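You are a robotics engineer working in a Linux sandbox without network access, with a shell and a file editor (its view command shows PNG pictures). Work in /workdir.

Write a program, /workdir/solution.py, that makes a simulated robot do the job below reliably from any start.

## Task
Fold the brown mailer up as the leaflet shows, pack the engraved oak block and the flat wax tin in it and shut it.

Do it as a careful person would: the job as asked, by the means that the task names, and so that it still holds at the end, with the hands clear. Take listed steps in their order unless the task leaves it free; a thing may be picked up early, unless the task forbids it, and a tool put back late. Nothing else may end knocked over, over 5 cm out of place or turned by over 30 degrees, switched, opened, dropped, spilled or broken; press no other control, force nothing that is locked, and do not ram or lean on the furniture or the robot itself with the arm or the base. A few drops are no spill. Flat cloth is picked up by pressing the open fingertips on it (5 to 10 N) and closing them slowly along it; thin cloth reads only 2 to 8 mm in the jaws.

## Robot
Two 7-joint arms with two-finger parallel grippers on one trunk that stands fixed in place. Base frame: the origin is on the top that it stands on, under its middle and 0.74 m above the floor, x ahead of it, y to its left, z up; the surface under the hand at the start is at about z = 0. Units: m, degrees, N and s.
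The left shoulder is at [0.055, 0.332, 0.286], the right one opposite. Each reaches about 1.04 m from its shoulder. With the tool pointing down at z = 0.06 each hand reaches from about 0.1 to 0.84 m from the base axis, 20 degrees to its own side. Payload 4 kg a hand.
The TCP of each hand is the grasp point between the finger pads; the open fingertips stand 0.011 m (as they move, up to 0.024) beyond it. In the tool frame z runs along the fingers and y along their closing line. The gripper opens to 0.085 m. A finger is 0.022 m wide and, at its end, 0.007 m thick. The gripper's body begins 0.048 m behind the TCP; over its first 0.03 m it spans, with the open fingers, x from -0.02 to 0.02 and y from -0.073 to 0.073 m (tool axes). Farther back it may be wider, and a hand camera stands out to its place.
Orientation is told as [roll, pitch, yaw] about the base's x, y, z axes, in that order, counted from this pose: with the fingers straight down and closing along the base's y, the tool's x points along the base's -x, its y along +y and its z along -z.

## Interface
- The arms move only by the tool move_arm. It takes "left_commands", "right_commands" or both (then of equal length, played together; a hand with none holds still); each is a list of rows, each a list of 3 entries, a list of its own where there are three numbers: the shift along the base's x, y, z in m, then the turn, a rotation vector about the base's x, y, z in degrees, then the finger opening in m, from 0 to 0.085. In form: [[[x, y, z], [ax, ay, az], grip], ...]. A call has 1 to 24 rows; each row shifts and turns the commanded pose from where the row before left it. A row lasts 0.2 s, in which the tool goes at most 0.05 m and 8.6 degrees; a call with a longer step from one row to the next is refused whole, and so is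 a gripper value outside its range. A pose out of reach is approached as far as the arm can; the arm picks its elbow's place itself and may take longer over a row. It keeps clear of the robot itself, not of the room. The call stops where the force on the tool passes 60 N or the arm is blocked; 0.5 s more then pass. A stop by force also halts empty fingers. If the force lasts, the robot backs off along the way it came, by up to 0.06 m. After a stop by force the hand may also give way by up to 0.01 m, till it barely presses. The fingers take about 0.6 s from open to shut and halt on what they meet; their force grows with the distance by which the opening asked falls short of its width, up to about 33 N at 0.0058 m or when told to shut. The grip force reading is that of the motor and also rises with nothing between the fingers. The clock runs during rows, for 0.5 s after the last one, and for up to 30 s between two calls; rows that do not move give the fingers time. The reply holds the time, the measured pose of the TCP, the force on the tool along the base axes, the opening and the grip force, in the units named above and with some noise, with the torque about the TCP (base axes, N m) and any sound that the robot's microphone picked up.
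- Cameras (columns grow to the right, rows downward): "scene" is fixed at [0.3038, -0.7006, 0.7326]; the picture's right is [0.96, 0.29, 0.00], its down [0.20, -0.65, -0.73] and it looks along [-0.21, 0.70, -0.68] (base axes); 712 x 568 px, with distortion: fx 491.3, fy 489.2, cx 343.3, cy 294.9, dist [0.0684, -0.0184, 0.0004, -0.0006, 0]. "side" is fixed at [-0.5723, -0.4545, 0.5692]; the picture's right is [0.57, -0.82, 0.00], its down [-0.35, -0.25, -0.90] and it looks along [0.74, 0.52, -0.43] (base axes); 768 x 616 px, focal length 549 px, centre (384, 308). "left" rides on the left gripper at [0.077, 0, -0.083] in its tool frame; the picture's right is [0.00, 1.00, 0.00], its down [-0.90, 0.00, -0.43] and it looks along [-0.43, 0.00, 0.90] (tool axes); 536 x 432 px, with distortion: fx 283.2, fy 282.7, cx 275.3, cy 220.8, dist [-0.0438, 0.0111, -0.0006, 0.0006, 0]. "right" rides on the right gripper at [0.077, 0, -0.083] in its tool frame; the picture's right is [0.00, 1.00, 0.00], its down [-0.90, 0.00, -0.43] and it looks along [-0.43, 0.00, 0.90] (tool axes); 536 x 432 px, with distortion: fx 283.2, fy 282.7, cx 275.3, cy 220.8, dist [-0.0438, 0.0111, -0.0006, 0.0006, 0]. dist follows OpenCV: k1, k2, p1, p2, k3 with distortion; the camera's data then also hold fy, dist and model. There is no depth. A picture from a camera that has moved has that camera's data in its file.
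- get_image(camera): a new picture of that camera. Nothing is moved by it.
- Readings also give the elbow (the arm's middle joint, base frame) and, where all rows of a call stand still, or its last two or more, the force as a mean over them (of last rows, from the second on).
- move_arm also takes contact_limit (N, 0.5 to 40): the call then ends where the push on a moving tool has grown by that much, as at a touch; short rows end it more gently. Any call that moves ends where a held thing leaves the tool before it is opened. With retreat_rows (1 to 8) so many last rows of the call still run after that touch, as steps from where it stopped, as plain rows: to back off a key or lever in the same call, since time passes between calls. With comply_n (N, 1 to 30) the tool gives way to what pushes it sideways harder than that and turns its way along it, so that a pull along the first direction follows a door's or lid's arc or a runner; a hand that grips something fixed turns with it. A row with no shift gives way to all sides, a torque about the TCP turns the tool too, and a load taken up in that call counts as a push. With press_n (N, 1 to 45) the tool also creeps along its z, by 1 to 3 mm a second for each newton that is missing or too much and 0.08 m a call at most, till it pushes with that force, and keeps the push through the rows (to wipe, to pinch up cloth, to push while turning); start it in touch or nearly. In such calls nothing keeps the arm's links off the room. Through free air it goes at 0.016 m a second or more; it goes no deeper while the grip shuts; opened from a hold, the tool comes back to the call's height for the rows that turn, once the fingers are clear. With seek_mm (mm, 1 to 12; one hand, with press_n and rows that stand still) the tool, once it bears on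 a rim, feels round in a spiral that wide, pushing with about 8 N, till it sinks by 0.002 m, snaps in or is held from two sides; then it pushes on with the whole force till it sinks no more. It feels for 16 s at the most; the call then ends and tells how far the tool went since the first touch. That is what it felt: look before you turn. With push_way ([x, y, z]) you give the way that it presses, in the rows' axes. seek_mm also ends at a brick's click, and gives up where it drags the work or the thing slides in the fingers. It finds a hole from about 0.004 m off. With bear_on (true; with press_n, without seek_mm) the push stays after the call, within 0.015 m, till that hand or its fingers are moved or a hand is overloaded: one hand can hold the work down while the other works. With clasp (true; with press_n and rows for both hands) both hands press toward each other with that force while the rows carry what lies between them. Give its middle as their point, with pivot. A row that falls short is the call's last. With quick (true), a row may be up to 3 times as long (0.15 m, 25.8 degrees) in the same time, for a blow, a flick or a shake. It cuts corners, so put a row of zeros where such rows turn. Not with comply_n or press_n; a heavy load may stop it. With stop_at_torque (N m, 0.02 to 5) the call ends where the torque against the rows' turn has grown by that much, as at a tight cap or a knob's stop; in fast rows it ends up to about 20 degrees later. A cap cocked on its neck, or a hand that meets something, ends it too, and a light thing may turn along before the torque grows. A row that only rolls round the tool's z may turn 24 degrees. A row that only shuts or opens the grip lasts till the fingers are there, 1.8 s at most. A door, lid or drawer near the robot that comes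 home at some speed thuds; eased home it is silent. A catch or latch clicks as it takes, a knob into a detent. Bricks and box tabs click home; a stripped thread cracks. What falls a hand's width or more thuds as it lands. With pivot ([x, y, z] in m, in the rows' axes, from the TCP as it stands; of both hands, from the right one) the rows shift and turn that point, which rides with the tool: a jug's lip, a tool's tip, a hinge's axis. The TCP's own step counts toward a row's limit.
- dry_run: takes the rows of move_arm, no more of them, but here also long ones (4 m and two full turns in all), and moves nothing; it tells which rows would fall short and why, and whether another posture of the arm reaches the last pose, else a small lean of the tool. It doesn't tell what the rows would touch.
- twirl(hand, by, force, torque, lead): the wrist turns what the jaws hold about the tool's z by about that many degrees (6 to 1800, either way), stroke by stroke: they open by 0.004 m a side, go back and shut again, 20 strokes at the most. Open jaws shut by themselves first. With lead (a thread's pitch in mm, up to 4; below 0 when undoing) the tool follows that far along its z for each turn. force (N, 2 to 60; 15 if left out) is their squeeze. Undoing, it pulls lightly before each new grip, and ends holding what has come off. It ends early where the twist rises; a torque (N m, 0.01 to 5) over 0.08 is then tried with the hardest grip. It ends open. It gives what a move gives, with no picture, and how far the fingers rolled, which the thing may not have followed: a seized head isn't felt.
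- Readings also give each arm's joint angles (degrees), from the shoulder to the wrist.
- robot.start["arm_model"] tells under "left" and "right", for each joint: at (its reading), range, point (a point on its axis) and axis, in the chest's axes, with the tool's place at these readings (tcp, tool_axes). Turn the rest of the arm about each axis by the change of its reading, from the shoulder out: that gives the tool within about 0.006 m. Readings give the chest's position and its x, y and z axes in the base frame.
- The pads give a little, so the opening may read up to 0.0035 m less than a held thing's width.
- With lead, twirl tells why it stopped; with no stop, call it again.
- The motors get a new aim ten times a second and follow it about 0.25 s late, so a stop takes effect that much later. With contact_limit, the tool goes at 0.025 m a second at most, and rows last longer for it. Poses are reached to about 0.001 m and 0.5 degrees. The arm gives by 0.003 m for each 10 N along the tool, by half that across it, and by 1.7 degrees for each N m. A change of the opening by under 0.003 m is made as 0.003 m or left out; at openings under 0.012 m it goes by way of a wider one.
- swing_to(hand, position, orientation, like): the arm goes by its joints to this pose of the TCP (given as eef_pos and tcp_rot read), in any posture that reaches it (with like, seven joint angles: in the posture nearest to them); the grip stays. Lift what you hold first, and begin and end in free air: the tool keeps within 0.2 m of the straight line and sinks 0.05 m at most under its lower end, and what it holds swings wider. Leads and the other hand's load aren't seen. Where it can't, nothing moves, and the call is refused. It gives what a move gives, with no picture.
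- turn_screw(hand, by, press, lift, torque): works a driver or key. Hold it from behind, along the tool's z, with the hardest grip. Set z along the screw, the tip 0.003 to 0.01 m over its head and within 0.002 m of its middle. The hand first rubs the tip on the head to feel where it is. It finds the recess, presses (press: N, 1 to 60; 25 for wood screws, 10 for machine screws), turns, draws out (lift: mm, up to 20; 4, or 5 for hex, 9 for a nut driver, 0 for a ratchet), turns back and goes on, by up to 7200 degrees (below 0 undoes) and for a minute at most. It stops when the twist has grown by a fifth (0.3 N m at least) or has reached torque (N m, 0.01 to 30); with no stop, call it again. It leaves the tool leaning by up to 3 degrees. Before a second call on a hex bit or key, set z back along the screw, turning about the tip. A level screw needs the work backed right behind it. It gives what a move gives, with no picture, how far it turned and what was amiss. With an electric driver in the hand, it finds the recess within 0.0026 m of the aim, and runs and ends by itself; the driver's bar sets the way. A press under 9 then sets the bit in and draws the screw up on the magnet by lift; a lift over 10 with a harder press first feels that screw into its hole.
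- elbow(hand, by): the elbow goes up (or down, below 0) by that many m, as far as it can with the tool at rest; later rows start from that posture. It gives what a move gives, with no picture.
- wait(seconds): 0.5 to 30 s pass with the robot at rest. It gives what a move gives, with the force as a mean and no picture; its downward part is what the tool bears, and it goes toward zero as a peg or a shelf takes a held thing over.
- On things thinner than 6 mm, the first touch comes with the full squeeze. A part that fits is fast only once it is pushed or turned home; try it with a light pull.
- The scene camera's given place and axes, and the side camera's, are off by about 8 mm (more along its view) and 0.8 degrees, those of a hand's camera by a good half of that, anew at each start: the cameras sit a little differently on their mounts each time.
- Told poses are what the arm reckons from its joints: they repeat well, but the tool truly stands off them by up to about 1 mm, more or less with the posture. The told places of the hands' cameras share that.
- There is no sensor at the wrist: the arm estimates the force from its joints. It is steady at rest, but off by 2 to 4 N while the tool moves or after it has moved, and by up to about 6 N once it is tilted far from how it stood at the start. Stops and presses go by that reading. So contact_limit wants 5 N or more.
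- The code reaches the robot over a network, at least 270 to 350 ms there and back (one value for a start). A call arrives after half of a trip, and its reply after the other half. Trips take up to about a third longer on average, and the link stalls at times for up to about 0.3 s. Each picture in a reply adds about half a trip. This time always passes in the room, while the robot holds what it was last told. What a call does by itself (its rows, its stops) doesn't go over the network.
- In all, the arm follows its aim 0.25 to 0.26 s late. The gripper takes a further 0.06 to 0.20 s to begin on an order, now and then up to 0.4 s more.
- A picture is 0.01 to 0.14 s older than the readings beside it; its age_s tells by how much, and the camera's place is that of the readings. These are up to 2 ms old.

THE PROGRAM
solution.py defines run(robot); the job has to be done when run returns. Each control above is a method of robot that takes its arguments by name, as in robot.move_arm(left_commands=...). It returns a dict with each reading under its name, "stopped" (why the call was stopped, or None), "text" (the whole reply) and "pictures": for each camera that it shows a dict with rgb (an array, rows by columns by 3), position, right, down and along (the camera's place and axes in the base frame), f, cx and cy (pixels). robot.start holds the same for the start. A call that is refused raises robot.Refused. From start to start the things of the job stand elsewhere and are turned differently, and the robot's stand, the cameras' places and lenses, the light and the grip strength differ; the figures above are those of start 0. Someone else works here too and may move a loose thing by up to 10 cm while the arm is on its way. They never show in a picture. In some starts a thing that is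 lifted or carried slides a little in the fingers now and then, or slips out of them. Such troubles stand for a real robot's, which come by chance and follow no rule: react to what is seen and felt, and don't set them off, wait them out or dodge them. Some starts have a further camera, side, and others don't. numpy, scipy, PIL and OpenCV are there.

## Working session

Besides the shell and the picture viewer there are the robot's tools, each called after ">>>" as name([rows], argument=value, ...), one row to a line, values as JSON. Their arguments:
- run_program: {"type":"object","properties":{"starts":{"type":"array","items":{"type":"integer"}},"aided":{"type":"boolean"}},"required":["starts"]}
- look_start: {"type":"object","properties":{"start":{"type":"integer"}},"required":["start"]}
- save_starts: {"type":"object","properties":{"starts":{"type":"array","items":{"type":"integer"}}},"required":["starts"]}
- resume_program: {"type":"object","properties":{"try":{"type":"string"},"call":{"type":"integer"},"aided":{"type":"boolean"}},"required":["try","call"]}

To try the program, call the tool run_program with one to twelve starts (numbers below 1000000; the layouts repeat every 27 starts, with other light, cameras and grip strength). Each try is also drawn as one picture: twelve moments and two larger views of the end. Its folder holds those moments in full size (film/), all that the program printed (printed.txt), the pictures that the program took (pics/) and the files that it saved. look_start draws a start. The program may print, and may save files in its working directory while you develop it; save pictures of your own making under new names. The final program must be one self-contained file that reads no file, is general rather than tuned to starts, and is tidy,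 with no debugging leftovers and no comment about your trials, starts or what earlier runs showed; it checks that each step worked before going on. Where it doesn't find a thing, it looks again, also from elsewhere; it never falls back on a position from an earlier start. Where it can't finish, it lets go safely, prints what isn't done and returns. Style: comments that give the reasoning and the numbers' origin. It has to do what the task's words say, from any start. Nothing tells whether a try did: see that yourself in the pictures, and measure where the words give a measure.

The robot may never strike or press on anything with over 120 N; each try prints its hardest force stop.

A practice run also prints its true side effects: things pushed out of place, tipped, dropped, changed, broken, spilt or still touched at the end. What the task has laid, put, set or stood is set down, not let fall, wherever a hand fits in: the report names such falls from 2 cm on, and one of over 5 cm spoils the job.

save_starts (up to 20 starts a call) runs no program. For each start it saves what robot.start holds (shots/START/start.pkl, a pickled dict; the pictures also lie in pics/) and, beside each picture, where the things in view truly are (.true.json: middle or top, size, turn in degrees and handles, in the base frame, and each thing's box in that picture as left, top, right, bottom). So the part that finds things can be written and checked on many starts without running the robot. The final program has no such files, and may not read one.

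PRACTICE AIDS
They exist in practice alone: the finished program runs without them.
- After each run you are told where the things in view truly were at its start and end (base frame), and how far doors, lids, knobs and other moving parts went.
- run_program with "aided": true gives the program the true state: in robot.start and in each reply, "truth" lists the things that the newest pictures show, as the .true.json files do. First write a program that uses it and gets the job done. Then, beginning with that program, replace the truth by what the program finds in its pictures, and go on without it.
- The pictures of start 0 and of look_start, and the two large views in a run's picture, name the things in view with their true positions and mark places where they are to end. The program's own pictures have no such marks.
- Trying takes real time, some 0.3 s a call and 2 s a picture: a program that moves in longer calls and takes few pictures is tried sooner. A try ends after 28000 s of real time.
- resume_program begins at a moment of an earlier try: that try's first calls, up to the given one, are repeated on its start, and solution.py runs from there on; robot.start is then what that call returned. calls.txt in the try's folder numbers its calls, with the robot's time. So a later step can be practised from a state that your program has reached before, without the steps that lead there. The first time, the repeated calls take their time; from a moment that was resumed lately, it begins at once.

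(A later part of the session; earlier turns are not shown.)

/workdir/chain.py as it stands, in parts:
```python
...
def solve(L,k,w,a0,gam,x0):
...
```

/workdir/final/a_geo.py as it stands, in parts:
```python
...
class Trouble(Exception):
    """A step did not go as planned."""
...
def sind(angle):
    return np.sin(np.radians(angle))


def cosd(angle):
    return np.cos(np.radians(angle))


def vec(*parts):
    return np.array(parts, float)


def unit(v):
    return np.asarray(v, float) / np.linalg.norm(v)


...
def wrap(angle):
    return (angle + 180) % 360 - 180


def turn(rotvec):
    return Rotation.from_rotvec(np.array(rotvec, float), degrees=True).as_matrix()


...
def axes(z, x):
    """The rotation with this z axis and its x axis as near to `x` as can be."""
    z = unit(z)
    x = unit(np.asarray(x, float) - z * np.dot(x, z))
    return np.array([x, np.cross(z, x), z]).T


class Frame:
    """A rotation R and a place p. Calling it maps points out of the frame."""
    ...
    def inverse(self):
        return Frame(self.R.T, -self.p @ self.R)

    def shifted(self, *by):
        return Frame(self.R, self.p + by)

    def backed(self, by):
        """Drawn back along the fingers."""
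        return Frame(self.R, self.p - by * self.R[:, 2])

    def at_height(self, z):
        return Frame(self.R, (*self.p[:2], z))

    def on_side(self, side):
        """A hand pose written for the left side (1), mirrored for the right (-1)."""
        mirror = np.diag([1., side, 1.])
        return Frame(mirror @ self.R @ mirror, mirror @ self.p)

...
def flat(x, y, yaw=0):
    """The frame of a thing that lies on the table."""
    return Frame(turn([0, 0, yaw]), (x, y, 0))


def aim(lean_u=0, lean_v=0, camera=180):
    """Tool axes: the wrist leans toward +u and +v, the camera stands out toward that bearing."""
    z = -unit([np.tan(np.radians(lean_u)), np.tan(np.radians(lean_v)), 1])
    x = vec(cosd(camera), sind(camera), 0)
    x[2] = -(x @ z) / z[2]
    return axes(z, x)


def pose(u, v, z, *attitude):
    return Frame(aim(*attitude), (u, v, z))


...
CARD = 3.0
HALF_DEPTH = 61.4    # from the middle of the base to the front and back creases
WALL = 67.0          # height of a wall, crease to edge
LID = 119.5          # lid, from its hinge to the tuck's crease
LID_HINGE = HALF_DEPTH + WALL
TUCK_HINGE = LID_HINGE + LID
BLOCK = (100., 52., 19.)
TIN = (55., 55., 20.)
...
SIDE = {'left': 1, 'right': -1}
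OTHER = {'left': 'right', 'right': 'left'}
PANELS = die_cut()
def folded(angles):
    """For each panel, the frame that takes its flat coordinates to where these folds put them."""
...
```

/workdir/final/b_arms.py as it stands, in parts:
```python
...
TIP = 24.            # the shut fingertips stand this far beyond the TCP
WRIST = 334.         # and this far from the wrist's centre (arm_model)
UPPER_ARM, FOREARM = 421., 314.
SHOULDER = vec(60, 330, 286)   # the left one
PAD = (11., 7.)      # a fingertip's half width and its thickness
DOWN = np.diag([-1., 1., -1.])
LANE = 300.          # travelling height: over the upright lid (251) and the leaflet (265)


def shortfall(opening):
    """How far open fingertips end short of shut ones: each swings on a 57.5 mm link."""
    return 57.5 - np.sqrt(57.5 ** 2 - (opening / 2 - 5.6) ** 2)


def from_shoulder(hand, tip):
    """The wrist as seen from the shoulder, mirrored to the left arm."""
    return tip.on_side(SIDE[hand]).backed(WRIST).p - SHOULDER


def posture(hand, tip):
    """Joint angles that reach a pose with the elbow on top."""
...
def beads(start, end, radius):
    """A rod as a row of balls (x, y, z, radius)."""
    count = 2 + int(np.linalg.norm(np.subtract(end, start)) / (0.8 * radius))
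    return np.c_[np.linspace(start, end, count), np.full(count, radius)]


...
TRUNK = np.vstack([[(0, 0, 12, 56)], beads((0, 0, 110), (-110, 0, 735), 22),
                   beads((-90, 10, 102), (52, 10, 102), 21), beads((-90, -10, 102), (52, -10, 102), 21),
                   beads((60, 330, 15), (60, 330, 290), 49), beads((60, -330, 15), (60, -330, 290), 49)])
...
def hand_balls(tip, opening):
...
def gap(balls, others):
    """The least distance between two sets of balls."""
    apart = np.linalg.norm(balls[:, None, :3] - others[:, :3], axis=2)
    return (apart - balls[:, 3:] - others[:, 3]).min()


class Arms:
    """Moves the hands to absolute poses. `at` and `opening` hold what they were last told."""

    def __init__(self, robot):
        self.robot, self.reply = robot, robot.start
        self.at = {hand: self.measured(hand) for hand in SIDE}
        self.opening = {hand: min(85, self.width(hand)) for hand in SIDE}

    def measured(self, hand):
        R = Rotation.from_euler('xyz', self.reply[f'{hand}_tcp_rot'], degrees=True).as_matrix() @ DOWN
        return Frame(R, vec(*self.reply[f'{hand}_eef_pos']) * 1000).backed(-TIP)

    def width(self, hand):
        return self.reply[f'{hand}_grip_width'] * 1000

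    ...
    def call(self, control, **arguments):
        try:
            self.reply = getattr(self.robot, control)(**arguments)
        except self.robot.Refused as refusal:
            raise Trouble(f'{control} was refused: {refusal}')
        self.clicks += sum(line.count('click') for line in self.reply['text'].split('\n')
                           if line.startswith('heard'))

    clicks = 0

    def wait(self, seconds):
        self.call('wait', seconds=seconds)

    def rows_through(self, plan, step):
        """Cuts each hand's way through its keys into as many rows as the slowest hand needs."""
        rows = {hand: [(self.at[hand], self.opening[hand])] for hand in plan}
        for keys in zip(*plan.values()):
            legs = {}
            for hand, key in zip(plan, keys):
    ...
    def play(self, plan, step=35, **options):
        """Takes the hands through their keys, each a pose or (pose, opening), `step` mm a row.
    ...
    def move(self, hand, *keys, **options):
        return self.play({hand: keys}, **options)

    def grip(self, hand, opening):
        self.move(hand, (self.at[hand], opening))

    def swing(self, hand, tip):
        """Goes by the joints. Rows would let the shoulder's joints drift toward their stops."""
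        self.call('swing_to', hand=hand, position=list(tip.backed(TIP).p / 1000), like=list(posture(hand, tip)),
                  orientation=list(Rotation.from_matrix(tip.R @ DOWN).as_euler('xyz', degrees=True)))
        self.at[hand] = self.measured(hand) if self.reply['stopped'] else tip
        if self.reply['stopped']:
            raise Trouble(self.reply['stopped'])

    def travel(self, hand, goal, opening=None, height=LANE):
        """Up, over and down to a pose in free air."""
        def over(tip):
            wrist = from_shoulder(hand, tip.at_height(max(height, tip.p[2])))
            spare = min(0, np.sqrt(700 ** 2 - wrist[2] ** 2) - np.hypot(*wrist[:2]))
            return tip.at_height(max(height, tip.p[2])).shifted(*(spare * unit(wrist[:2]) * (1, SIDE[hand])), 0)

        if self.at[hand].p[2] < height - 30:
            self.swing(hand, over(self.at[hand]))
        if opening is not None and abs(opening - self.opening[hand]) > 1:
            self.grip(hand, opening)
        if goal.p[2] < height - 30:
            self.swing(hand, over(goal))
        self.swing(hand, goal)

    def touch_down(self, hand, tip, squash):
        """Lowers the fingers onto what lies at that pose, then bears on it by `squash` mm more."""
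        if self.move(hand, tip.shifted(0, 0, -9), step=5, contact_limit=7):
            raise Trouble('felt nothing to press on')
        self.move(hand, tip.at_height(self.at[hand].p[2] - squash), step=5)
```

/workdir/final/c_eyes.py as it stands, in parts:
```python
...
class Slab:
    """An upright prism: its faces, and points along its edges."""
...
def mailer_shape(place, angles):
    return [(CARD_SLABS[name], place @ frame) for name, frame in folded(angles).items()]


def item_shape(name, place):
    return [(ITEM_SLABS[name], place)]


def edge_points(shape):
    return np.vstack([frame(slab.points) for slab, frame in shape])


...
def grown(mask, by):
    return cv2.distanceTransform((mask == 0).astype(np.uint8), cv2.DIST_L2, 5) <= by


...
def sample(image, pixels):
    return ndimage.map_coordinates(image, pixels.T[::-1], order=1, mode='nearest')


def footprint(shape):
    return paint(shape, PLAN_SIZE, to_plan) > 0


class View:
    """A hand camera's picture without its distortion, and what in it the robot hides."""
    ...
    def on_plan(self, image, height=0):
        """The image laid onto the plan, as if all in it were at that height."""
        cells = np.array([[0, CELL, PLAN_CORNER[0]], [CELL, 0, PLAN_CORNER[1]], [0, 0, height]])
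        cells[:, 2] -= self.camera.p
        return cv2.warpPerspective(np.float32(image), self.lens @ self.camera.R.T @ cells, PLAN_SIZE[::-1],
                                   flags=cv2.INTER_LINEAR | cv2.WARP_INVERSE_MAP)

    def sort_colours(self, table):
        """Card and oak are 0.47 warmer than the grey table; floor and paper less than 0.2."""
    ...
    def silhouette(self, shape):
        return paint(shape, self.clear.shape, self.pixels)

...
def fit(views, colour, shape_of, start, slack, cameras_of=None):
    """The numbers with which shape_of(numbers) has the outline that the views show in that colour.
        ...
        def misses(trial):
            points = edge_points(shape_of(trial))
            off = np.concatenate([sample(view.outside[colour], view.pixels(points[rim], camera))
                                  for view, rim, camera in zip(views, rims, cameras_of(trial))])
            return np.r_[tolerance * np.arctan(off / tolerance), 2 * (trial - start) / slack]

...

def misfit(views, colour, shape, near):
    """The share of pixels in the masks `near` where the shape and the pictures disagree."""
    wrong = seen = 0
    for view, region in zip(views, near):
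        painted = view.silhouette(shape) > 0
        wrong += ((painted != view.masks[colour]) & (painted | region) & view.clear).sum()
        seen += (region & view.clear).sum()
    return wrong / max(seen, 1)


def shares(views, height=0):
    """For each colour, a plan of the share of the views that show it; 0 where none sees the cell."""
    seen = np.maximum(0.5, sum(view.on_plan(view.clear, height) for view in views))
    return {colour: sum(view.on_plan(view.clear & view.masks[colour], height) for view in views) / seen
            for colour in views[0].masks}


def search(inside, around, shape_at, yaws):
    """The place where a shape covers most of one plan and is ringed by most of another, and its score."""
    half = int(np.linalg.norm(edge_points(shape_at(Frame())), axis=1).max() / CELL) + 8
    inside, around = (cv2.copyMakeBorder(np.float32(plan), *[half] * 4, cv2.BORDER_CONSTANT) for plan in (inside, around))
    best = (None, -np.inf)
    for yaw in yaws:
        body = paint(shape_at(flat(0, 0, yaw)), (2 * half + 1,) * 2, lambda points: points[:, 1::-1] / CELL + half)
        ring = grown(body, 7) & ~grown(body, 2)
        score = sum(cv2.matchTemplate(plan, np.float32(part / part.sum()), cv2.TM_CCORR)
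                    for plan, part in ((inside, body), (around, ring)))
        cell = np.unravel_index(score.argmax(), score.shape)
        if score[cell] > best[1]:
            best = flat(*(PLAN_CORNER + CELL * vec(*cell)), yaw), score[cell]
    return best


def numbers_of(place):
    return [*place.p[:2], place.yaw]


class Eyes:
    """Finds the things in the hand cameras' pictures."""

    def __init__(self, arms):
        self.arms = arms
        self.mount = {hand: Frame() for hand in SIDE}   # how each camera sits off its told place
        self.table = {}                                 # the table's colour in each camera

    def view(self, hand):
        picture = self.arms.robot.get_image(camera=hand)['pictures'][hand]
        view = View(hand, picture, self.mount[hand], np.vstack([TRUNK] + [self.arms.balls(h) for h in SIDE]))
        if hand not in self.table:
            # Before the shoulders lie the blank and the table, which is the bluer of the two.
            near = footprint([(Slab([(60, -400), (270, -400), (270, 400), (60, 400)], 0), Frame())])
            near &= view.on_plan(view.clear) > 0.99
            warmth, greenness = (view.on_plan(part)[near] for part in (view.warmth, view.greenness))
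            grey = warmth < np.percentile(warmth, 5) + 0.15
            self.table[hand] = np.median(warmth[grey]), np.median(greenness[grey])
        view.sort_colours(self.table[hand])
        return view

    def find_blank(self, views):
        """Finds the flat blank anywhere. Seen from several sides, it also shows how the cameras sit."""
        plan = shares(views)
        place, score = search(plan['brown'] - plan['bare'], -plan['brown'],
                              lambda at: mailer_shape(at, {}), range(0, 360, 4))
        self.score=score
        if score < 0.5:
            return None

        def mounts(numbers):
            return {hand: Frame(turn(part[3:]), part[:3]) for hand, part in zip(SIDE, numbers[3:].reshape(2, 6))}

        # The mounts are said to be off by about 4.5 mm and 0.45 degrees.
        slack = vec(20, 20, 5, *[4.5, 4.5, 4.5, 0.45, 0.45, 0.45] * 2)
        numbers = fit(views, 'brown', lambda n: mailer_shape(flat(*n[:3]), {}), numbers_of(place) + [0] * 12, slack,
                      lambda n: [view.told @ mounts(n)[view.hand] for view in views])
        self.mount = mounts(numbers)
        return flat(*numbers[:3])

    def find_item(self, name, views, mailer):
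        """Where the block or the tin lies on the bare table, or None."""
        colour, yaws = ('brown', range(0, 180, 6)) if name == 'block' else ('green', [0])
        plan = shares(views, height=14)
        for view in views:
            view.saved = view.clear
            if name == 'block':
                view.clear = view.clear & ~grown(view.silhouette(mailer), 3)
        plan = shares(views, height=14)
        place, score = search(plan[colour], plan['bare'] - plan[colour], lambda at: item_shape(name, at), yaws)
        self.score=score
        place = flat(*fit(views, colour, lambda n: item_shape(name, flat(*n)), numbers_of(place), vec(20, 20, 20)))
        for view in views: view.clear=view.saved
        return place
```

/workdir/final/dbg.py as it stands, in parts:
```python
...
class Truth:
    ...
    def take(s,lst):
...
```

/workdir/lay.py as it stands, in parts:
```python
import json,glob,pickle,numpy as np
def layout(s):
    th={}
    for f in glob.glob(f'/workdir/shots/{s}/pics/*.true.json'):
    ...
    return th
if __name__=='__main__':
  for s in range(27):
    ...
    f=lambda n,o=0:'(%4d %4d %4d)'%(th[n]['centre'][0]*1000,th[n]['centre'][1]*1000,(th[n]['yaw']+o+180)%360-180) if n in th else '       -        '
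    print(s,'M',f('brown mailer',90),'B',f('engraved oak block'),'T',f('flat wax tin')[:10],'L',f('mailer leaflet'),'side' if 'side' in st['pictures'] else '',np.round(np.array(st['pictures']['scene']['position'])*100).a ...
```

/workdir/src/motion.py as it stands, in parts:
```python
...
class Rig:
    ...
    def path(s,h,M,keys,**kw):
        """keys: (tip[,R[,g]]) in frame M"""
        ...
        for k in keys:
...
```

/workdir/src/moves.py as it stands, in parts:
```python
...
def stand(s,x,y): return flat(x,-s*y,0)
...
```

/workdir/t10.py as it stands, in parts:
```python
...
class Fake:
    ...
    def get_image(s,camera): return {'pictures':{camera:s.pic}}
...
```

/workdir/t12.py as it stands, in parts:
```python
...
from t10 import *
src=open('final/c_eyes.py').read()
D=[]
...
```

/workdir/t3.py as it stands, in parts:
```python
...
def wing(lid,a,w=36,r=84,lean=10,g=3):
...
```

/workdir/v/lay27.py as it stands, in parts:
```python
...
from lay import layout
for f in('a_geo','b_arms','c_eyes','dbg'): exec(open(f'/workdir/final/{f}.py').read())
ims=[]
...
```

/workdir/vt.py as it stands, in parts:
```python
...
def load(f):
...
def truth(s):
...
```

View /workdir/v/a.png

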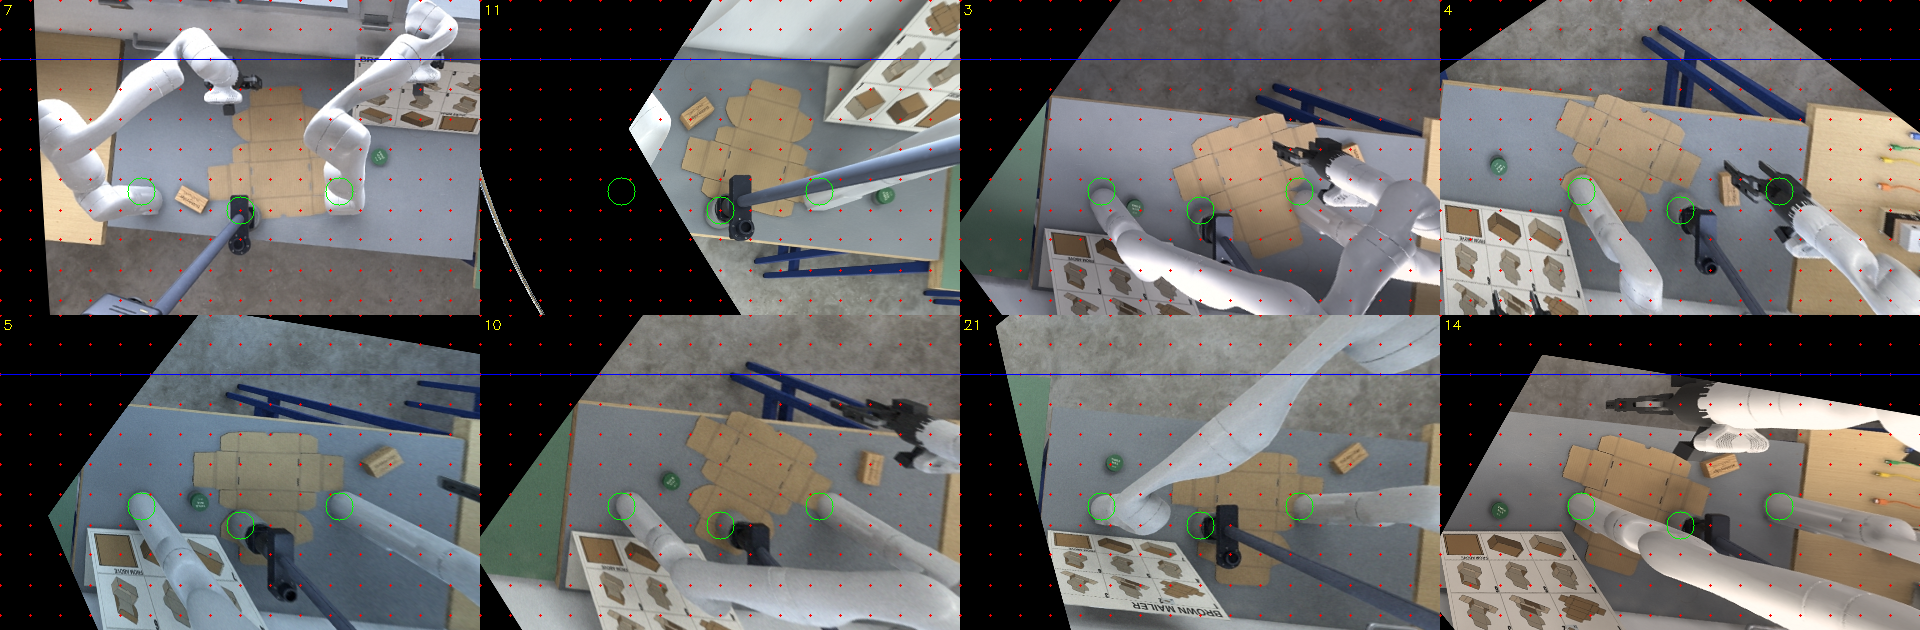

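```bash
cd /workdir; cp -r final final_v0; python3 - <<'E'
import re
p='final/b_arms.py'; s=open(p).read()
s=s.replace('''LANE = 300.          # travelling height: over the upright lid (251) and the leaflet (265)
''','''LANE = 310.          # travelling height: over the upright lid (251) and the leaflet (265)
NEAR, FAR = 256., 705.   # the elbow's stops keep the wrist between 254 and 735 from the shoulder
JOINT_LIMITS = vec(165, 120, 170, 170, 150, 112, 171)   # a few degrees inside the joints' ranges
''')
s=s.replace('''class Arms:
    """Moves''','''def arm_balls(hand, tip, opening=0):
    """The hand and the forearm as they will stand at a pose."""
    heading, lift = posture(hand, tip)[:2]
    elbow = SHOULDER + UPPER_ARM * vec(sind(lift) * cosd(heading), -sind(lift) * sind(heading), cosd(lift))
    return np.vstack([hand_balls(tip, opening), beads(tip.backed(WRIST).p, elbow * (1, SIDE[hand], 1), 46)])


def feasible(hand, tip, opening=0, obstacles=TRUNK):
    return (NEAR <= np.linalg.norm(from_shoulder(hand, tip)) <= FAR
            and (abs(posture(hand, tip)) <= JOINT_LIMITS).all()
            and gap(arm_balls(hand, tip, opening), obstacles) > 5)


def eased(hand, tip):
    """The pose, leant away from the shoulder about the fingertips as far as the elbow needs."""
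    while np.linalg.norm(wrist := from_shoulder(hand, tip)) < NEAR + 4:
        outward = unit(wrist[:2]) * (1, SIDE[hand])
        tip = Frame(turn([-outward[1], outward[0], 0]) @ tip.R, tip.p)
    return tip


class Arms:
    """Moves''')
s=s.replace('''        self.opening = {hand: min(85, self.width(hand)) for hand in SIDE}
''','''        self.opening = {hand: min(85, self.width(hand)) for hand in SIDE}
        self.clicks = 0
''').replace('''    clicks = 0

''','')
i=s.index('    def travel(')
s=s[:i]+'''    def travel(self, hand, goal, opening):
        """Up, over and down to a pose in free air. Up there the hand hangs straight, within reach."""
        def over(tip):
            outward = tip.p[:2] - SHOULDER[:2] * (1, SIDE[hand])
            excess = max(0, np.linalg.norm(outward) - 590)
            return pose(*(tip.p[:2] - excess * unit(outward)), LANE, 0, 0, tip.yaw)

        if self.at[hand].p[2] < LANE - 40:
            self.swing(hand, over(self.at[hand]))
        if abs(opening - self.opening[hand]) > 1:
            self.grip(hand, opening)
        if goal.p[2] < LANE - 40:
            self.swing(hand, over(goal))
        self.swing(hand, goal)

    def lower(self, hand, by):
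        """Goes down by so much, or till it touches something. Returns whether it did."""
        return not self.move(hand, self.at[hand].shifted(0, 0, -by), step=5, contact_limit=7)


'''
open(p,'w').write(s)

p='final/c_eyes.py'; s=open(p).read()
s=s.replace('2 * (trial - start) / slack','8 * (trial - start) / slack')
i=s.index('def misfit('); j=s.index('def shares(')
s=s[:i]+'''def misfit(views, shape):
    """In how many pixels the shape and the brown in the pictures disagree."""
    return sum((((view.silhouette(shape) > 0) != view.masks['brown']) & view.clear).sum() for view in views)


def rim_misses(views, shape, moves):
    """For each move of the whole shape, the mean distance in pixels from its rim to a brown outline.

    It is capped at 12, so that things in the way count little; what is out of view counts 8."""
    points, misses = edge_points(shape), []
    for view in views:
        rim = points[view.rim(shape)][::3]
        chart = np.where(view.clear, np.minimum(abs(view.outside['brown']), 12), 8)
        pixels = view.pixels(np.vstack([move(rim) for move in moves]))
        misses.append(sample(chart, pixels).reshape(len(moves), -1))
    misses = np.hstack(misses)
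    return misses.mean(axis=1) if misses.shape[1] > 15 else np.full(len(moves), 12.)


'''+s[j:]
i=s.index('def shares('); j=s.index('def search(')
s=s[:i]+'''def shares(views, height=0, without=()):
    """For each colour, a plan of the share of the views that show it; 0 where none sees the cell."""
    clear = [view.clear & ~grown(view.silhouette(without), 3) for view in views]
    seen = np.maximum(0.5, sum(view.on_plan(mask, height) for view, mask in zip(views, clear)))
    return {colour: sum(view.on_plan(mask & view.masks[colour], height) for view, mask in zip(views, clear)) / seen
            for colour in views[0].masks}


'''+s[j:]
i=s.index('class Eyes:')
s=s[:i]+'''class Eyes:
    """Finds the things in the hand cameras' pictures."""

    def __init__(self, arms):
        self.arms = arms
        self.mount = {hand: Frame() for hand in SIDE}   # how each camera sits off its told place
        self.table = {}                                 # the table's colour in each camera

    def view(self, hand):
        picture = self.arms.robot.get_image(camera=hand)['pictures'][hand]
        view = View(hand, picture, self.mount[hand], np.vstack([TRUNK] + [self.arms.balls(h) for h in SIDE]))
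        if hand in self.table:
            view.sort_colours(self.table[hand])
        return view

    def learn_table(self, views):
        """Before the shoulders lie the blank and the table, which is the bluer of the two."""
        near = footprint([(Slab([(60, -400), (270, -400), (270, 400), (60, 400)], 0), Frame())])
        for hand in SIDE:
            own = [view for view in views if view.hand == hand]
            warmth, greenness = np.hstack([[view.on_plan(part)[near & (view.on_plan(view.clear) > 0.99)]
                                            for part in (view.warmth, view.greenness)] for view in own])
            grey = warmth < np.percentile(warmth, 10) + 0.15
            self.table[hand] = np.median(warmth[grey]), np.median(greenness[grey])
            for view in own:
                view.sort_colours(self.table[hand])

    def find_blank(self, views):
        """Finds the flat blank anywhere. Seen from several sides, it also shows how the cameras sit."""
        plan = shares(views)
        place, score = search(plan['brown'] - plan['bare'], -plan['brown'],
                              lambda at: mailer_shape(at, {}), range(0, 360, 4))
        if score < 0.6:   # 1 if all of it is brown and nothing round it is
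            return None

        def mounts(numbers):
            return {hand: Frame(turn(part[3:]), part[:3]) for hand, part in zip(SIDE, numbers[3:].reshape(2, 6))}

        # The mounts are said to be off by about 4.5 mm and 0.45 degrees.
        slack = vec(20, 20, 5, *[4.5, 4.5, 4.5, 0.45, 0.45, 0.45] * 2)
        numbers = fit(views, 'brown', lambda n: mailer_shape(flat(*n[:3]), {}), numbers_of(place) + [0] * 12, slack,
                      lambda n: [view.told @ mounts(n)[view.hand] for view in views])
        self.mount = mounts(numbers)
        return flat(*numbers[:3])

    @staticmethod
    def follow_mailer(views, place, angles, loose):
        """The mailer's place and the angles of its loose panels, starting from what is believed.

        If that does not match the pictures, it has been moved: shifts up to 120 mm are tried."""
        def parts(numbers):
            return flat(*numbers[:3]), {**angles, **dict(zip(loose, numbers[3:]))}

        def fitted(start):
            numbers = fit(views, 'brown', lambda n: mailer_shape(*parts(n)),
                          numbers_of(start) + [angles[name] for name in loose], vec(20, 20, 5, *[8] * len(loose)))
            return rim_misses(views, mailer_shape(*parts(numbers)), [Frame()])[0], *parts(numbers)

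        best = fitted(place)
        if best[0] > 2.5:
            shifts = range(-120, 121, 10)
            trials = [place @ flat(*move) for move in itertools.product(shifts, shifts, range(-30, 31, 6))]
            misses = rim_misses(views, mailer_shape(place, angles), [trial @ place.inverse() for trial in trials])
            best = min([best] + [fitted(trials[i]) for i in np.argsort(misses)[:3]], key=lambda found: found[0])
        if best[0] > 5:
            raise Trouble('the mailer is not to be made out in the pictures')
        return best[1:]

    @staticmethod
    def find_item(name, views, mailer):
        """Where the block or the tin lies, or None. Oak cannot be told from the mailer behind it."""
        colour, yaws = ('brown', range(0, 180, 6)) if name == 'block' else ('green', [0])
        plan = shares(views, height=14, without=mailer if name == 'block' else ())
        place, score = search(plan[colour], plan['bare'] - plan[colour], lambda at: item_shape(name, at), yaws)
        if score < (1.1 if name == 'block' else 0.7):   # 1 for its colour, and 1 more for bare table all round
            return None
        return flat(*fit(views, colour, lambda n: item_shape(name, flat(*n)), numbers_of(place), vec(20, 20, 20)))


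'''
open(p,'w').write(s)
E
cat > final/d_plan.py <<'E'
# ---------------------------------------------------------------- where the work is done

# Both hands reach the strip before the mast, 0.15 to 0.3 m out. The mailer is brought there and
# shifted from step to step, so that no wrist has to come nearer to its shoulder than it can.
FRONT_STAND = flat(185, 130, 18)   # the front edge is clear of the mast
BACK_STAND = flat(150, 130, 27)    # no part of the hand behind the flat lid is over 0.5 m out
MIDDLE_STAND = flat(212, 0, 0)
WATCH = pose(310, 260, 330, 0, 0, 70)   # an idle left hand looks on from here
LOOKOUTS = (pose(270, 520, 400, 0, 0, 0), pose(300, 150, 400, 0, 0, 0),
            pose(230, 190, 300, 0, 0, -75), pose(220, 170, 300, 0, 0, 90))
MORE_LOOKOUTS = (pose(330, 330, 400, 0, 0, 110), pose(120, 640, 400, 0, 0, 20), pose(380, 420, 400, 0, 0, -100))


def side_stand(side, x, y):
    """For work on one side, the mailer stands toward the other."""
    return flat(x, -side * y)


def between(start, end, share, turned):
    return flat(*(start.p + share * (end.p - start.p))[:2], start.yaw + share * turned)


def straight_way(start, end):
    return [between(start, end, share, wrap(end.yaw - start.yaw)) for share in np.linspace(0, 1, 9)]


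def clear_way(start, end):
    """A way for the mailer on which its raised front wall and its side panels stay before the trunk.

    A half turn goes anticlockwise: the lid then swings out on the right."""
    turned = (end.yaw - start.yaw + 90) % 360 - 90
    wall = flat(-HALF_DEPTH, 0)
    raised = np.vstack([beads((-HALF_DEPTH - lean, -150, z), (-HALF_DEPTH - lean, 150, z), 14)
                        for lean, z in ((3, 15), (13, 55))])
    corners = [(u, v, 0) for u in (-56, 56) for v in (-244, 244)]
    way = [start]
    for share in np.linspace(0, 1, 9 + int(abs(turned) / 6))[1:-1]:
        place = between(start @ wall, end @ wall, share, turned) @ wall.inverse()
        while gap(np.c_[place(raised[:, :3]), raised[:, 3]], TRUNK) < 8 or place(corners)[:, 0].min() < -5:
            place = place.shifted(3, 0, 0)
        way.append(place)
    return way + [end]


def pinch_at(v, camera, z=6, lean_v=0):
    """Fingers astride the front wall. Deep down they also hold the base flat."""
    return pose(-HALF_DEPTH, v, z, 0, lean_v, camera)


def plan_pinch(way):
    """The hand and the pinch that take the mailer farthest along a way, and how many places far."""
    def reach(hand, grip):
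        if not (feasible(hand, way[0] @ grip, 55) and feasible(hand, way[0] @ grip.shifted(-7, 0, 130), 85)):
            return 0
        return len(list(itertools.takewhile(lambda place: feasible(hand, place @ grip, 40), way)))

    options = [(hand, pinch_at(v, camera)) for v in (25, -25, 0, 50, -50, 75, -75)
               for hand in ('right', 'left') for camera in (90, -90)]
    return max(((*option, reach(*option)) for option in options), key=lambda plan: plan[2])


def behind(name, angle, point, R):
    """The fingertips against the outside of a panel that is folded by that angle, at a flat point."""
    panel = folded({name: angle})[name]
    sides = np.clip(-4 * panel.R[:, 2] @ R[:, :2], -1, 1)
    return Frame(R, panel((*point, 0)) + R[:, :2] @ (sides * PAD))


def front_arc(v, camera, lean):
    """No finger gets under flat card. So its side bears on the cut edge, 7 mm too near the crease,
    and takes the edge up by friction; from 70 degrees on it pushes on the wall's face."""
    keys = [pose(-132.5, v, -1.2, 0, 0, camera)]
    for angle in range(5, 91, 5):
        bite, under = np.interp(angle, (0, 20, 50, 70), (7, 8, 6, 0)), np.interp(angle, (0, 25, 50, 70), (2.7, 4, 6, 14))
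        keys.append(pose(bite - HALF_DEPTH - PAD[0] - WALL * cosd(angle) - 1.5 * sind(angle), v,
                         1.5 + WALL * sind(angle) - under, 0, 0, camera))
    return keys + [behind('front', angle, (-HALF_DEPTH - 52, v), aim(lean * (angle - 90) / 43, 0, camera))
                   for angle in range(98, 134, 7)]


def plan_front(box):
    """(holder, its pose, lifter, its keys) for the front wall where the blank lies, or None.

    Both work on one line across the crease; off it, the push would turn the blank."""
    plans = []
    for lifter, v in itertools.product(SIDE, (25, -25, 55, -55)):
        holder, arcs, presses = OTHER[lifter], [], []
        for camera, lean in itertools.product((180, 0), (0, -15, -30)):
            keys = front_arc(v, camera, lean)
            outmost = [box @ key for key in (keys[0].shifted(-16, 0, 0), keys[18], keys[-1])]
            if all(feasible(lifter, key) for key in outmost) and feasible(lifter, outmost[0].shifted(0, 0, 130), 85):
                arcs.append((abs(lean) / 2, keys, np.vstack([arm_balls(lifter, key) for key in outmost])))
        for u, lean_u, lean_v, camera in itertools.product((5, 25, 45), (0, 14, 28), (0, 12, -12), (90, -90, 0)):
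            press = pose(u, v, CARD, lean_u, lean_v, camera)
            if arcs and feasible(holder, box @ press) and feasible(holder, box @ press.shifted(0, 0, 130), 85):
                presses.append((lean_u / 2 + abs(lean_v) + u / 5, press, arm_balls(holder, box @ press)))
        for (effort, keys, swept), (more, press, balls) in itertools.product(arcs, presses):
            if (apart := gap(swept, balls)) > 15:
                plans.append((effort + more + abs(v) / 10 - min(apart, 40), (holder, press, lifter, keys)))
    return min(plans, key=lambda plan: plan[0])[1] if plans else None


# ---------------------------------------------------------------- the block and the tin

ITEM_WIDTH = {'block': BLOCK[1], 'tin': TIN[0]}
ITEM_HOVER = 110.
# In the box: where each goes, and the bearings that the camera may have. The open knuckles span
# 126 mm and the box is 117 deep, so the fingers close across the box or on a diagonal.
BERTHS = {'block': ((1, -27), (0, 180)), 'tin': ((0, 38), (45, 135, -45, -135))}


def grasps(name, place, leans):
    """Poses that take an item by its sides. They lean about the closing line, so the pads lie flat."""
    cameras = (place.yaw, place.yaw + 180) if name == 'block' else range(0, 360, 15)
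    return [flat(*place.p[:2], camera) @ pose(0, 0, 3 + PAD[0] * abs(sind(lean)), lean, 0, 0)
            for lean in leans for camera in cameras]


def item_way(hand, grasp, goal, turned, box):
    """Carries low, in an arc round the shoulder; only near a standing box it rises over the walls."""
    centre = SHOULDER * (1, SIDE[hand], 0)
    ends = [grasp.p - centre, vec(*goal, 0) - centre]
    keys = []
    for share in np.linspace(0, 1, 19):
        heading, radius = (np.interp(share, (0, 1), [measure(end[:2]) for end in ends])
                           for measure in (bearing, np.linalg.norm))
        point = centre + radius * vec(cosd(heading), sind(heading), 0)
        lift = 32 if box is None else np.interp(np.linalg.norm(point - box.p), (200, 250), (88, 32))
        keys.append(eased(hand, Frame(turn([0, 0, share * turned]) @ grasp.R, point + (0, 0, grasp.p[2] + lift))))
    return keys


def plan_transfer(name, place, goals, leans, obstacles, box):
    """(hand, grasp, keys, pose at the goal) for the first of the goals (point, camera bearing) that
    a hand can serve, or None."""
    opening = ITEM_WIDTH[name] + 7
    picks = [(hand, grasp) for grasp in grasps(name, place, leans) for hand in SIDE
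             if feasible(hand, grasp, 85, obstacles[hand])
             and feasible(hand, grasp.backed(ITEM_HOVER), 85, obstacles[hand])]
    for point, cameras in goals:
        for (hand, grasp), camera in itertools.product(picks[:12], cameras):
            turned = wrap(camera - grasp.yaw)
            end = Frame(turn([0, 0, turned]) @ grasp.R, (*point, grasp.p[2]))
            if not feasible(hand, end, opening, obstacles[hand]):
                continue
            for way_round in (turned, turned - np.copysign(360, turned)):
                keys = item_way(hand, grasp, point, way_round, box)
                spins = [posture(hand, key)[6] for key in keys]
                if abs(np.diff(spins)).max() < 90 and all(feasible(hand, key, opening, obstacles[hand]) for key in keys):
                    return hand, grasp, keys, end
    return None


# ---------------------------------------------------------------- the folds, for the left side

def lid_edge(angle, radius, under, lean=0):
    """The side of the fingers on the tuck's cut edge, which is 248 from the back crease when flat."""
    R = aim(lean, 0, 180)
    edge = vec(HALF_DEPTH + radius * cosd(angle), BACK_LINE, 1.5 + radius * sind(angle))
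    return Frame(R, edge - PAD[0] * R[:, 0] + under * R[:, 2])


BACK_LINE = 20.   # v of both hands at the back wall: it keeps the holder off the mast

# Round the front ear's crease, to 145 degrees.
FRONT_EAR = [pose(u, v, 32, 0, lean, 30) for u, v, lean in (
    (-86, 144, 0), (-76, 144, 0), (-54, 145, 0), (-30, 131, 0), (-17, 113, 6), (-15, 93, 9), (-26, 71, 12))]
# The back ear stands under the lid's wing. The hand reaches in low from the side and hooks it round,
# while the holder shifts the mailer (x, y) so that the hand stays in one place.
BACK_EAR = [((x, y), pose(*key)) for x, y, *key in (
    (195, 50, 60, 210, 100, 14, 20, 70), (168, 38, 120, 200, 60, 3, 36, 100), (168, 38, 120, 185, 18, 0, 40, 100),
    (168, 38, 120, 122, 16, 0, 40, 100), (188, 47, 98, 134, 18, 0, 40, 98), (208, 55, 77, 142, 20, 3, 39, 92),
    (226, 63, 52, 143, 24, 7, 34, 78), (232, 66, 32, 132, 28, 8, 28, 62), (232, 66, 20, 113, 31, 5, 22, 60),
    (232, 66, 19, 93, 32, 2, 16, 60), (232, 66, 29, 69, 32, 0, 12, 60))]
# The path of the side panel's free end as its three creases fold together, with the opening: shut
# fingers lift it upright, then the inner finger rolls it over while the outer one backs the wall.
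SIDE_WALL = [(pose(*key), opening) for *key, opening in (
    (-9.5, 222.4, 30.3, 20, 31, 65, 0), (-9.2, 200.3, 61.9, 19, 29, 45, 0), (0, 173.3, 85.2, 16, 27, 25, 0),
    (0, 142.8, 103.8, 13, 25, 8, 0), (0, 107.5, 112.3, 10, 25, 0, 0), (0, 81.3, 104.3, 6, 25, 0, 20),
    (0, 78.5, 79.4, 6, 25, 0, 50), (0, 79, 53.6, 6, 25, 0, 66), (0, 80.6, 36.2, 4, 22, 0, 57),
    (0, 85.7, 28.7, 2, 17, 0, 45), (0, 86, 10, 0, 4, 0, 42))]


def tray(**angles):
    """The panels' frames once the walls stand."""
    return folded({'back': 90, **{name.replace('_', ' '): angle for name, angle in angles.items()}})


def wing_grip(lid, wing):
    """The wing between the pads, the hand coming down along the lid and leaning 10 degrees out."""
    panel = tray(lid=lid, left_wing=wing)['left wing']
    return panel @ Frame(axes((-cosd(10), -sind(10), 0), (0, -1, 0)), (LID_HINGE + 84, 128, CARD / 2))


def tuck_grip(lid, tuck):
    return tray(lid=lid, tuck=tuck)['tuck'] @ Frame(axes((-1, 0, 0), (0, -1, 0)), (TUCK_HINGE + 28, 30, CARD / 2))


def corner_hold(lid, wing, lean_u, lean_v, radius, opening=48):
    """Open fingers astride the corner of lid and wing, one pad's edge on each, `radius` up the lid."""
    R, panels = aim(lean_u, lean_v, 45), tray(lid=lid, left_wing=wing)
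    rows, sums = [], []
    for panel in (panels['lid'], panels['left wing']):
        normal = -panel.R[:, 2]
        finger = R[:, 1] * np.sign(normal @ R[:, 1]) * opening / 2
        rows.append(normal)
        sums.append(normal @ (panel((200, 92, 0)) - finger + shortfall(opening) * R[:, 2])
                    + PAD[0] * abs(normal @ R[:, 0]))
    rows.append(panels['lid'].R[:, 0])
    sums.append(rows[2] @ (panels['lid']((LID_HINGE + radius, 0, 0)) - finger))
    return Frame(R, np.linalg.solve(rows, sums)), opening


def nose_hold(lid, tuck, down_tuck, up_lid, over_lid=0):
    """Open fingers astride the tuck's crease: one pad on the lid, the other on the tuck."""
    panels = tray(lid=lid, tuck=tuck)
    on_lid, on_tuck = panels['lid']((LID_HINGE + up_lid, 0, -over_lid)), panels['tuck']((TUCK_HINGE + down_tuck, 0, 0))
    opening, across = np.linalg.norm(on_lid - on_tuck), unit(on_lid - on_tuck)
    R = axes((across[2], 0, -across[0]), (0, 1, 0))
    return Frame(R, (on_lid + on_tuck) / 2).backed(-shortfall(opening)), opening


E
python3 - <<'E'
import os; os.chdir('/workdir')
for f in('a_geo','b_arms','c_eyes','d_plan'): exec(open(f'final/{f}.py').read())
np.set_printoptions(suppress=True,precision=1)
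for k in ((-3,60,8,26,84),(0,99,8,26,84),(65,97,17,22,91)): print(corner_hold(*k)[0].p)
for k in [(45,70,48,92,4),(49,118,46,80,0),(75,104,17,84)]: T,g=nose_hold(*k); print(T.p,g)
print(lid_edge(0,245,2.5).p, lid_edge(100,234,22,20).p, behind('back',135,(113.4,0),aim(35,0,0)).p)
E
```

```text
[ 56.9 104.2 158.6]
[ 51.6  78.8 157.3]
[-10.7  81.4  93. ]
[-33.1   0.  128.5] 67.5298887833589
[-18.1   0.  109.8] 46.91905899351092
[-37.2   0.   85.7] 37.68660832287106
[317.4  20.   -1. ] [ 23.6  20.  207.5] [31.9  0.  34.9]
```

```bash
cd /workdir; python3 - <<'E'
p='final/d_plan.py'; s=open(p).read()
s=s.replace('''MIDDLE_STAND = flat(212, 0, 0)
''','''MIDDLE_STAND = flat(215, 0)
BOX_STAND = flat(222, 20)
TUCK_STAND = flat(212, 55)
''')
i=s.index('def item_way('); j=s.index('# ---------------------------------------------------------------- the folds')
s=s[:i]+'''def item_way(hand, grasp, goal, turned, box):
    """Carries low, in an arc round the shoulder. A standing box is entered over a side wall."""
    stops = [grasp.p[:2], goal]
    if box is not None:
        stops.insert(1, box((-20, np.copysign(210, box.inverse()(grasp.p)[1]), 0))[:2])
    centre = SHOULDER[:2] * (1, SIDE[hand])
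    keys = []
    for share in np.linspace(0, 1, 21):
        heading, radius = (np.interp(share, np.linspace(0, 1, len(stops)), [measure(stop - centre) for stop in stops])
                           for measure in (bearing, np.linalg.norm))
        point = centre + radius * vec(cosd(heading), sind(heading))
        lift = 32 if box is None else np.interp(np.linalg.norm(point - box.p[:2]), (190, 230), (88, 32))
        keys.append(eased(hand, Frame(turn([0, 0, share * turned]) @ grasp.R, (*point, grasp.p[2] + lift))))
    return keys


def plan_transfer(name, place, goals, leans, obstacles, box):
    """(hand, grasp, keys, last pose) for the first goal (point, camera bearings) that a hand can serve."""
    opening, radius = ITEM_WIDTH[name] + 7, np.linalg.norm(ITEM_SLABS[name].corners[0])
    picks = []
    for hand in SIDE:
        fitting = (grasp for grasp in grasps(name, place, leans) if feasible(hand, grasp, 85, obstacles[hand])
                   and feasible(hand, grasp.backed(ITEM_HOVER), 85, obstacles[hand]))
        picks += [(hand, grasp) for grasp in itertools.islice(fitting, 5)]
    picks.sort(key=lambda pick: round(pick[1].R[2, 2], 2))
    for point, cameras in goals:
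        for (hand, grasp), camera in itertools.product(picks, cameras):
            turned = wrap(camera - grasp.yaw)
            end = Frame(turn([0, 0, turned]) @ grasp.R, (*point, grasp.p[2]))
            if not feasible(hand, end, opening, obstacles[hand]):
                continue
            for way_round in (turned, turned - np.copysign(360, turned)):
                keys = item_way(hand, grasp, point, way_round, box)
                if (all(feasible(hand, key, opening, obstacles[hand]) for key in keys)
                        and abs(np.diff([posture(hand, key)[6] for key in keys])).max() < 90
                        and gap(np.array([[*key.p, radius] for key in keys[2:]]), TRUNK) > 0):
                    return hand, grasp, keys, end
    return None


'''+s[j:]
s=s.replace('''BACK_LINE = 20.   # v of both hands at the back wall: it keeps the holder off the mast

''','').replace('''def lid_edge(''','''BACK_LINE = 20.   # v of both hands at the back wall: it keeps the holder off the mast


def lid_edge(''')
s=s.replace("(90, -90, 0)):","(90, -90, 0)):")
s=s.replace('''    return [flat(*place.p[:2], camera) @ pose(0, 0, 3 + PAD[0] * abs(sind(lean)), lean, 0, 0)
            for lean in leans for camera in cameras]''','''    return [flat(*place.p[:2], camera) @ pose(0, 0, 3 + PAD[0] * abs(sind(lean)) / 2, lean, 0, 0)
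            for lean in leans for camera in cameras]''').replace("range(0, 360, 15)\n    return [flat","sorted(range(0, 360, 15), key=lambda a: a % 90)\n    return [flat")
open(p,'w').write(s)
E
cat > final/e_job.py <<'E'
# ---------------------------------------------------------------- the job

def placed(box, keys, side=1):
    """Keys in the mailer's frame, each a pose or (pose, opening), as keys for that side's hand."""
    return [(box @ key[0].on_side(side), key[1]) if isinstance(key, tuple) else box @ key.on_side(side)
            for key in keys]


def apart(one, other):
    """How far two places differ: mm, with a degree as the 2 mm it makes at the mailer's side."""
    return np.linalg.norm((one.p - other.p)[:2]) + 2 * abs(wrap(one.yaw - other.yaw))


class Job:
    def __init__(self, robot):
        self.arms = Arms(robot)
        self.eyes = Eyes(self.arms)
        self.box = None      # the mailer's place
        self.angles = {}     # its folds
        self.loose = []      # the raised panels that nothing holds at their angle
        self.items = {}      # where the block and the tin lie on the table; None for one that is lost
        self.bare = None     # the plan's cells of bare table
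        self.holder = self.grip = None   # the hand that pinches the front wall, and its pose on the mailer

    # ------------------------------------------------------------ looking

    def shape(self):
        return mailer_shape(self.box, self.angles)

    def rest(self, *hands):
        for hand in hands or SIDE:
            watch = WATCH.on_side(SIDE[hand])
            if np.linalg.norm(self.arms.at[hand].p - watch.p) > 1:
                self.arms.travel(hand, watch, 85)

    def look(self, *hands, expect=None):
        """Measures the mailer anew. With `expect`, it is trouble if it is not where it was."""
        views = [self.eyes.view(hand) for hand in hands or SIDE]
        before = self.box
        self.box, self.angles = self.eyes.follow_mailer(views, self.box, self.angles, self.loose)
        if expect and apart(before, self.box) > expect:
            raise Trouble('the mailer has moved')
        return views

    def measure(self, views, options):
        """Takes, of several sets of angles, the one whose silhouette suits the pictures best."""
        self.angles = min(({**self.angles, **option} for option in options),
                          key=lambda angles: misfit(views, mailer_shape(self.box, angles)))

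    def approach(self, hand, hover, side=1):
        """Goes over the work and looks once more, since things may be moved while the arm travels."""
        self.arms.travel(hand, eased(hand, self.box @ hover.on_side(side)), 85)
        other = OTHER[hand]
        return self.look(hand, *[other] * int(self.arms.at[other].p[2] > 100), expect=20)

    def survey(self, lookouts):
        self.arms.play({hand: [(self.arms.at[hand].at_height(360), 85)] for hand in SIDE})
        views = []
        for lookout in lookouts:
            for hand, side in SIDE.items():
                self.arms.swing(hand, lookout.on_side(side))
            views += [self.eyes.view(hand) for hand in SIDE]
        return views

    def find_things(self):
        views = self.survey(LOOKOUTS)
        self.eyes.learn_table(views)
        self.box = self.eyes.find_blank(views) or self.eyes.find_blank(views + self.survey(MORE_LOOKOUTS))
        if not self.box:
            raise Trouble('the mailer is not in sight')
        self.bare = shares(views)['bare'] > 0.5
        self.items = {name: self.eyes.find_item(name, views, self.shape()) for name in ITEM_WIDTH}
        for name in self.items:
            self.place_of(name)

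    def place_of(self, name):
        """Where an item lies. One that is lost is looked for, from other places too."""
        views = []
        for lookouts in (LOOKOUTS, MORE_LOOKOUTS):
            if not self.items[name]:
                views += self.survey(lookouts)
                self.items[name] = self.eyes.find_item(name, views, self.shape())
        if not self.items[name]:
            raise Trouble(f'the {name} is not in sight')
        return self.items[name]

    # ------------------------------------------------------------ holding and moving the mailer

    def work(self, hand, keys, side=1, **options):
        return self.arms.move(hand, *placed(self.box, keys, side), **options)

    def both(self, keys, **options):
        return self.arms.play({hand: placed(self.box, keys, side) for hand, side in SIDE.items()}, **options)

    def hold_down(self, hand, press):
        """Shut fingers on the base; 11 mm past the touch the arm's give makes about 25 N."""
        self.approach(hand, press.shifted(0, 0, 130))
        self.work(hand, [(press.shifted(0, 0, 130), 0), press.shifted(0, 0, 12)])
        if not self.arms.lower(hand, 20):
            raise Trouble('felt nothing to press on')
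        self.arms.move(hand, (self.box @ press).at_height(self.arms.at[hand].p[2] - 11), step=5)

    def pinch(self, hand, grip):
        """Takes the front wall. It leans out by up to 20 degrees, so the fingers start further out."""
        if self.holder == hand and np.allclose(self.grip.p, grip.p, atol=10):
            return
        self.let_go()
        self.rest(OTHER[hand])
        self.approach(hand, grip.shifted(-7, 0, 130))
        self.work(hand, [(grip.shifted(-8, 0, 0).at_height(95), 55)])
        if not self.work(hand, [grip.shifted(-5, 0, 0).at_height(40), grip], contact_limit=12):
            raise Trouble('the fingers met something on their way over the front wall')
        self.arms.grip(hand, 0)
        self.holder, self.grip = hand, grip
        self.angles['front'] = 90
        self.check_pinch()

    def check_pinch(self):
        if not 1.2 < self.arms.width(self.holder) < 2 * CARD:
            raise Trouble('the front wall is not between the fingers')

    def carry(self, *places):
        self.arms.move(self.holder, *[place @ self.grip for place in places], step=15)
        self.box = places[-1]
        self.check_pinch()

    def let_go(self):
        if self.holder:
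            hand, self.holder = self.holder, None
            self.arms.grip(hand, 40)
            self.work(hand, [self.grip.shifted(-4, 0, 0).at_height(110)])
            self.rest(hand)

    def bring(self, stand):
        """Takes the mailer to a stand by its front wall, with a new pinch where the wrist runs out."""
        for _ in range(4):
            if apart(self.box, stand) < 10:
                return
            self.let_go()
            way = clear_way(self.box, stand)
            hand, grip, reach = plan_pinch(way)
            if reach < 2:
                break
            self.pinch(hand, grip)
            self.carry(*way[1:reach])
            self.let_go()
            self.look()
        if apart(self.box, stand) > 10:
            raise Trouble('could not bring the mailer to where it can be worked on')

    def hold_at(self, hand, grip, stand):
        """Ends with that pinch at that stand."""
        if self.holder != hand and not feasible(hand, self.box @ grip, 55):
            self.bring(BOX_STAND.shifted(0, -20 - 20 * SIDE[hand], 0))
        self.pinch(hand, grip)
        self.carry(stand)

    def draw_blank(self):
        """Slides the flat blank from under the mast, a finger in each notch between ear and wing.

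        Fingers that only press on the card slip on it as easily as it slips on the table."""
        way = straight_way(self.box, FRONT_STAND)

        def finger(hand, place, u, v, z):
            options = [eased(hand, place @ pose(u, v, z, 0, 0, camera).on_side(SIDE[hand])) for camera in (180, 0)]
            tip = options[0 if hand == 'right' else 1]
            return tip.shifted(0, 0, abs(tip.R[2, :2]) @ PAD)

        def fingers(*keys, step=15):
            self.arms.play({hand: [(finger(hand, *key), 0) for key in keys] for hand in SIDE}, step)

        for hand in SIDE:
            self.arms.travel(hand, finger(hand, self.box, 146, 152, 130), 85)
        self.look(expect=20)
        fingers((self.box, 146, 152, 130), (self.box, 146, 152, 12), step=30)
        fingers((self.box, 146, 152, -1.2), (self.box, 138.3, 133, -1.2), step=6)
        fingers(*[(place, 138.3, 133, -1.2) for place in way[1:]], step=8)
        self.box = FRONT_STAND
        fingers((self.box, 143, 145, -1), (self.box, 143, 145, 100))
        self.rest()
        self.look()

    # ------------------------------------------------------------ the block and the tin

    def bench(self):
        """The cells that the blank and the fingers round it will pass over."""
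        places = [side_stand(side, x, y) for side in (1, -1) for x, y in ((168, 38), (232, 66))]
        if 'back' not in self.angles:
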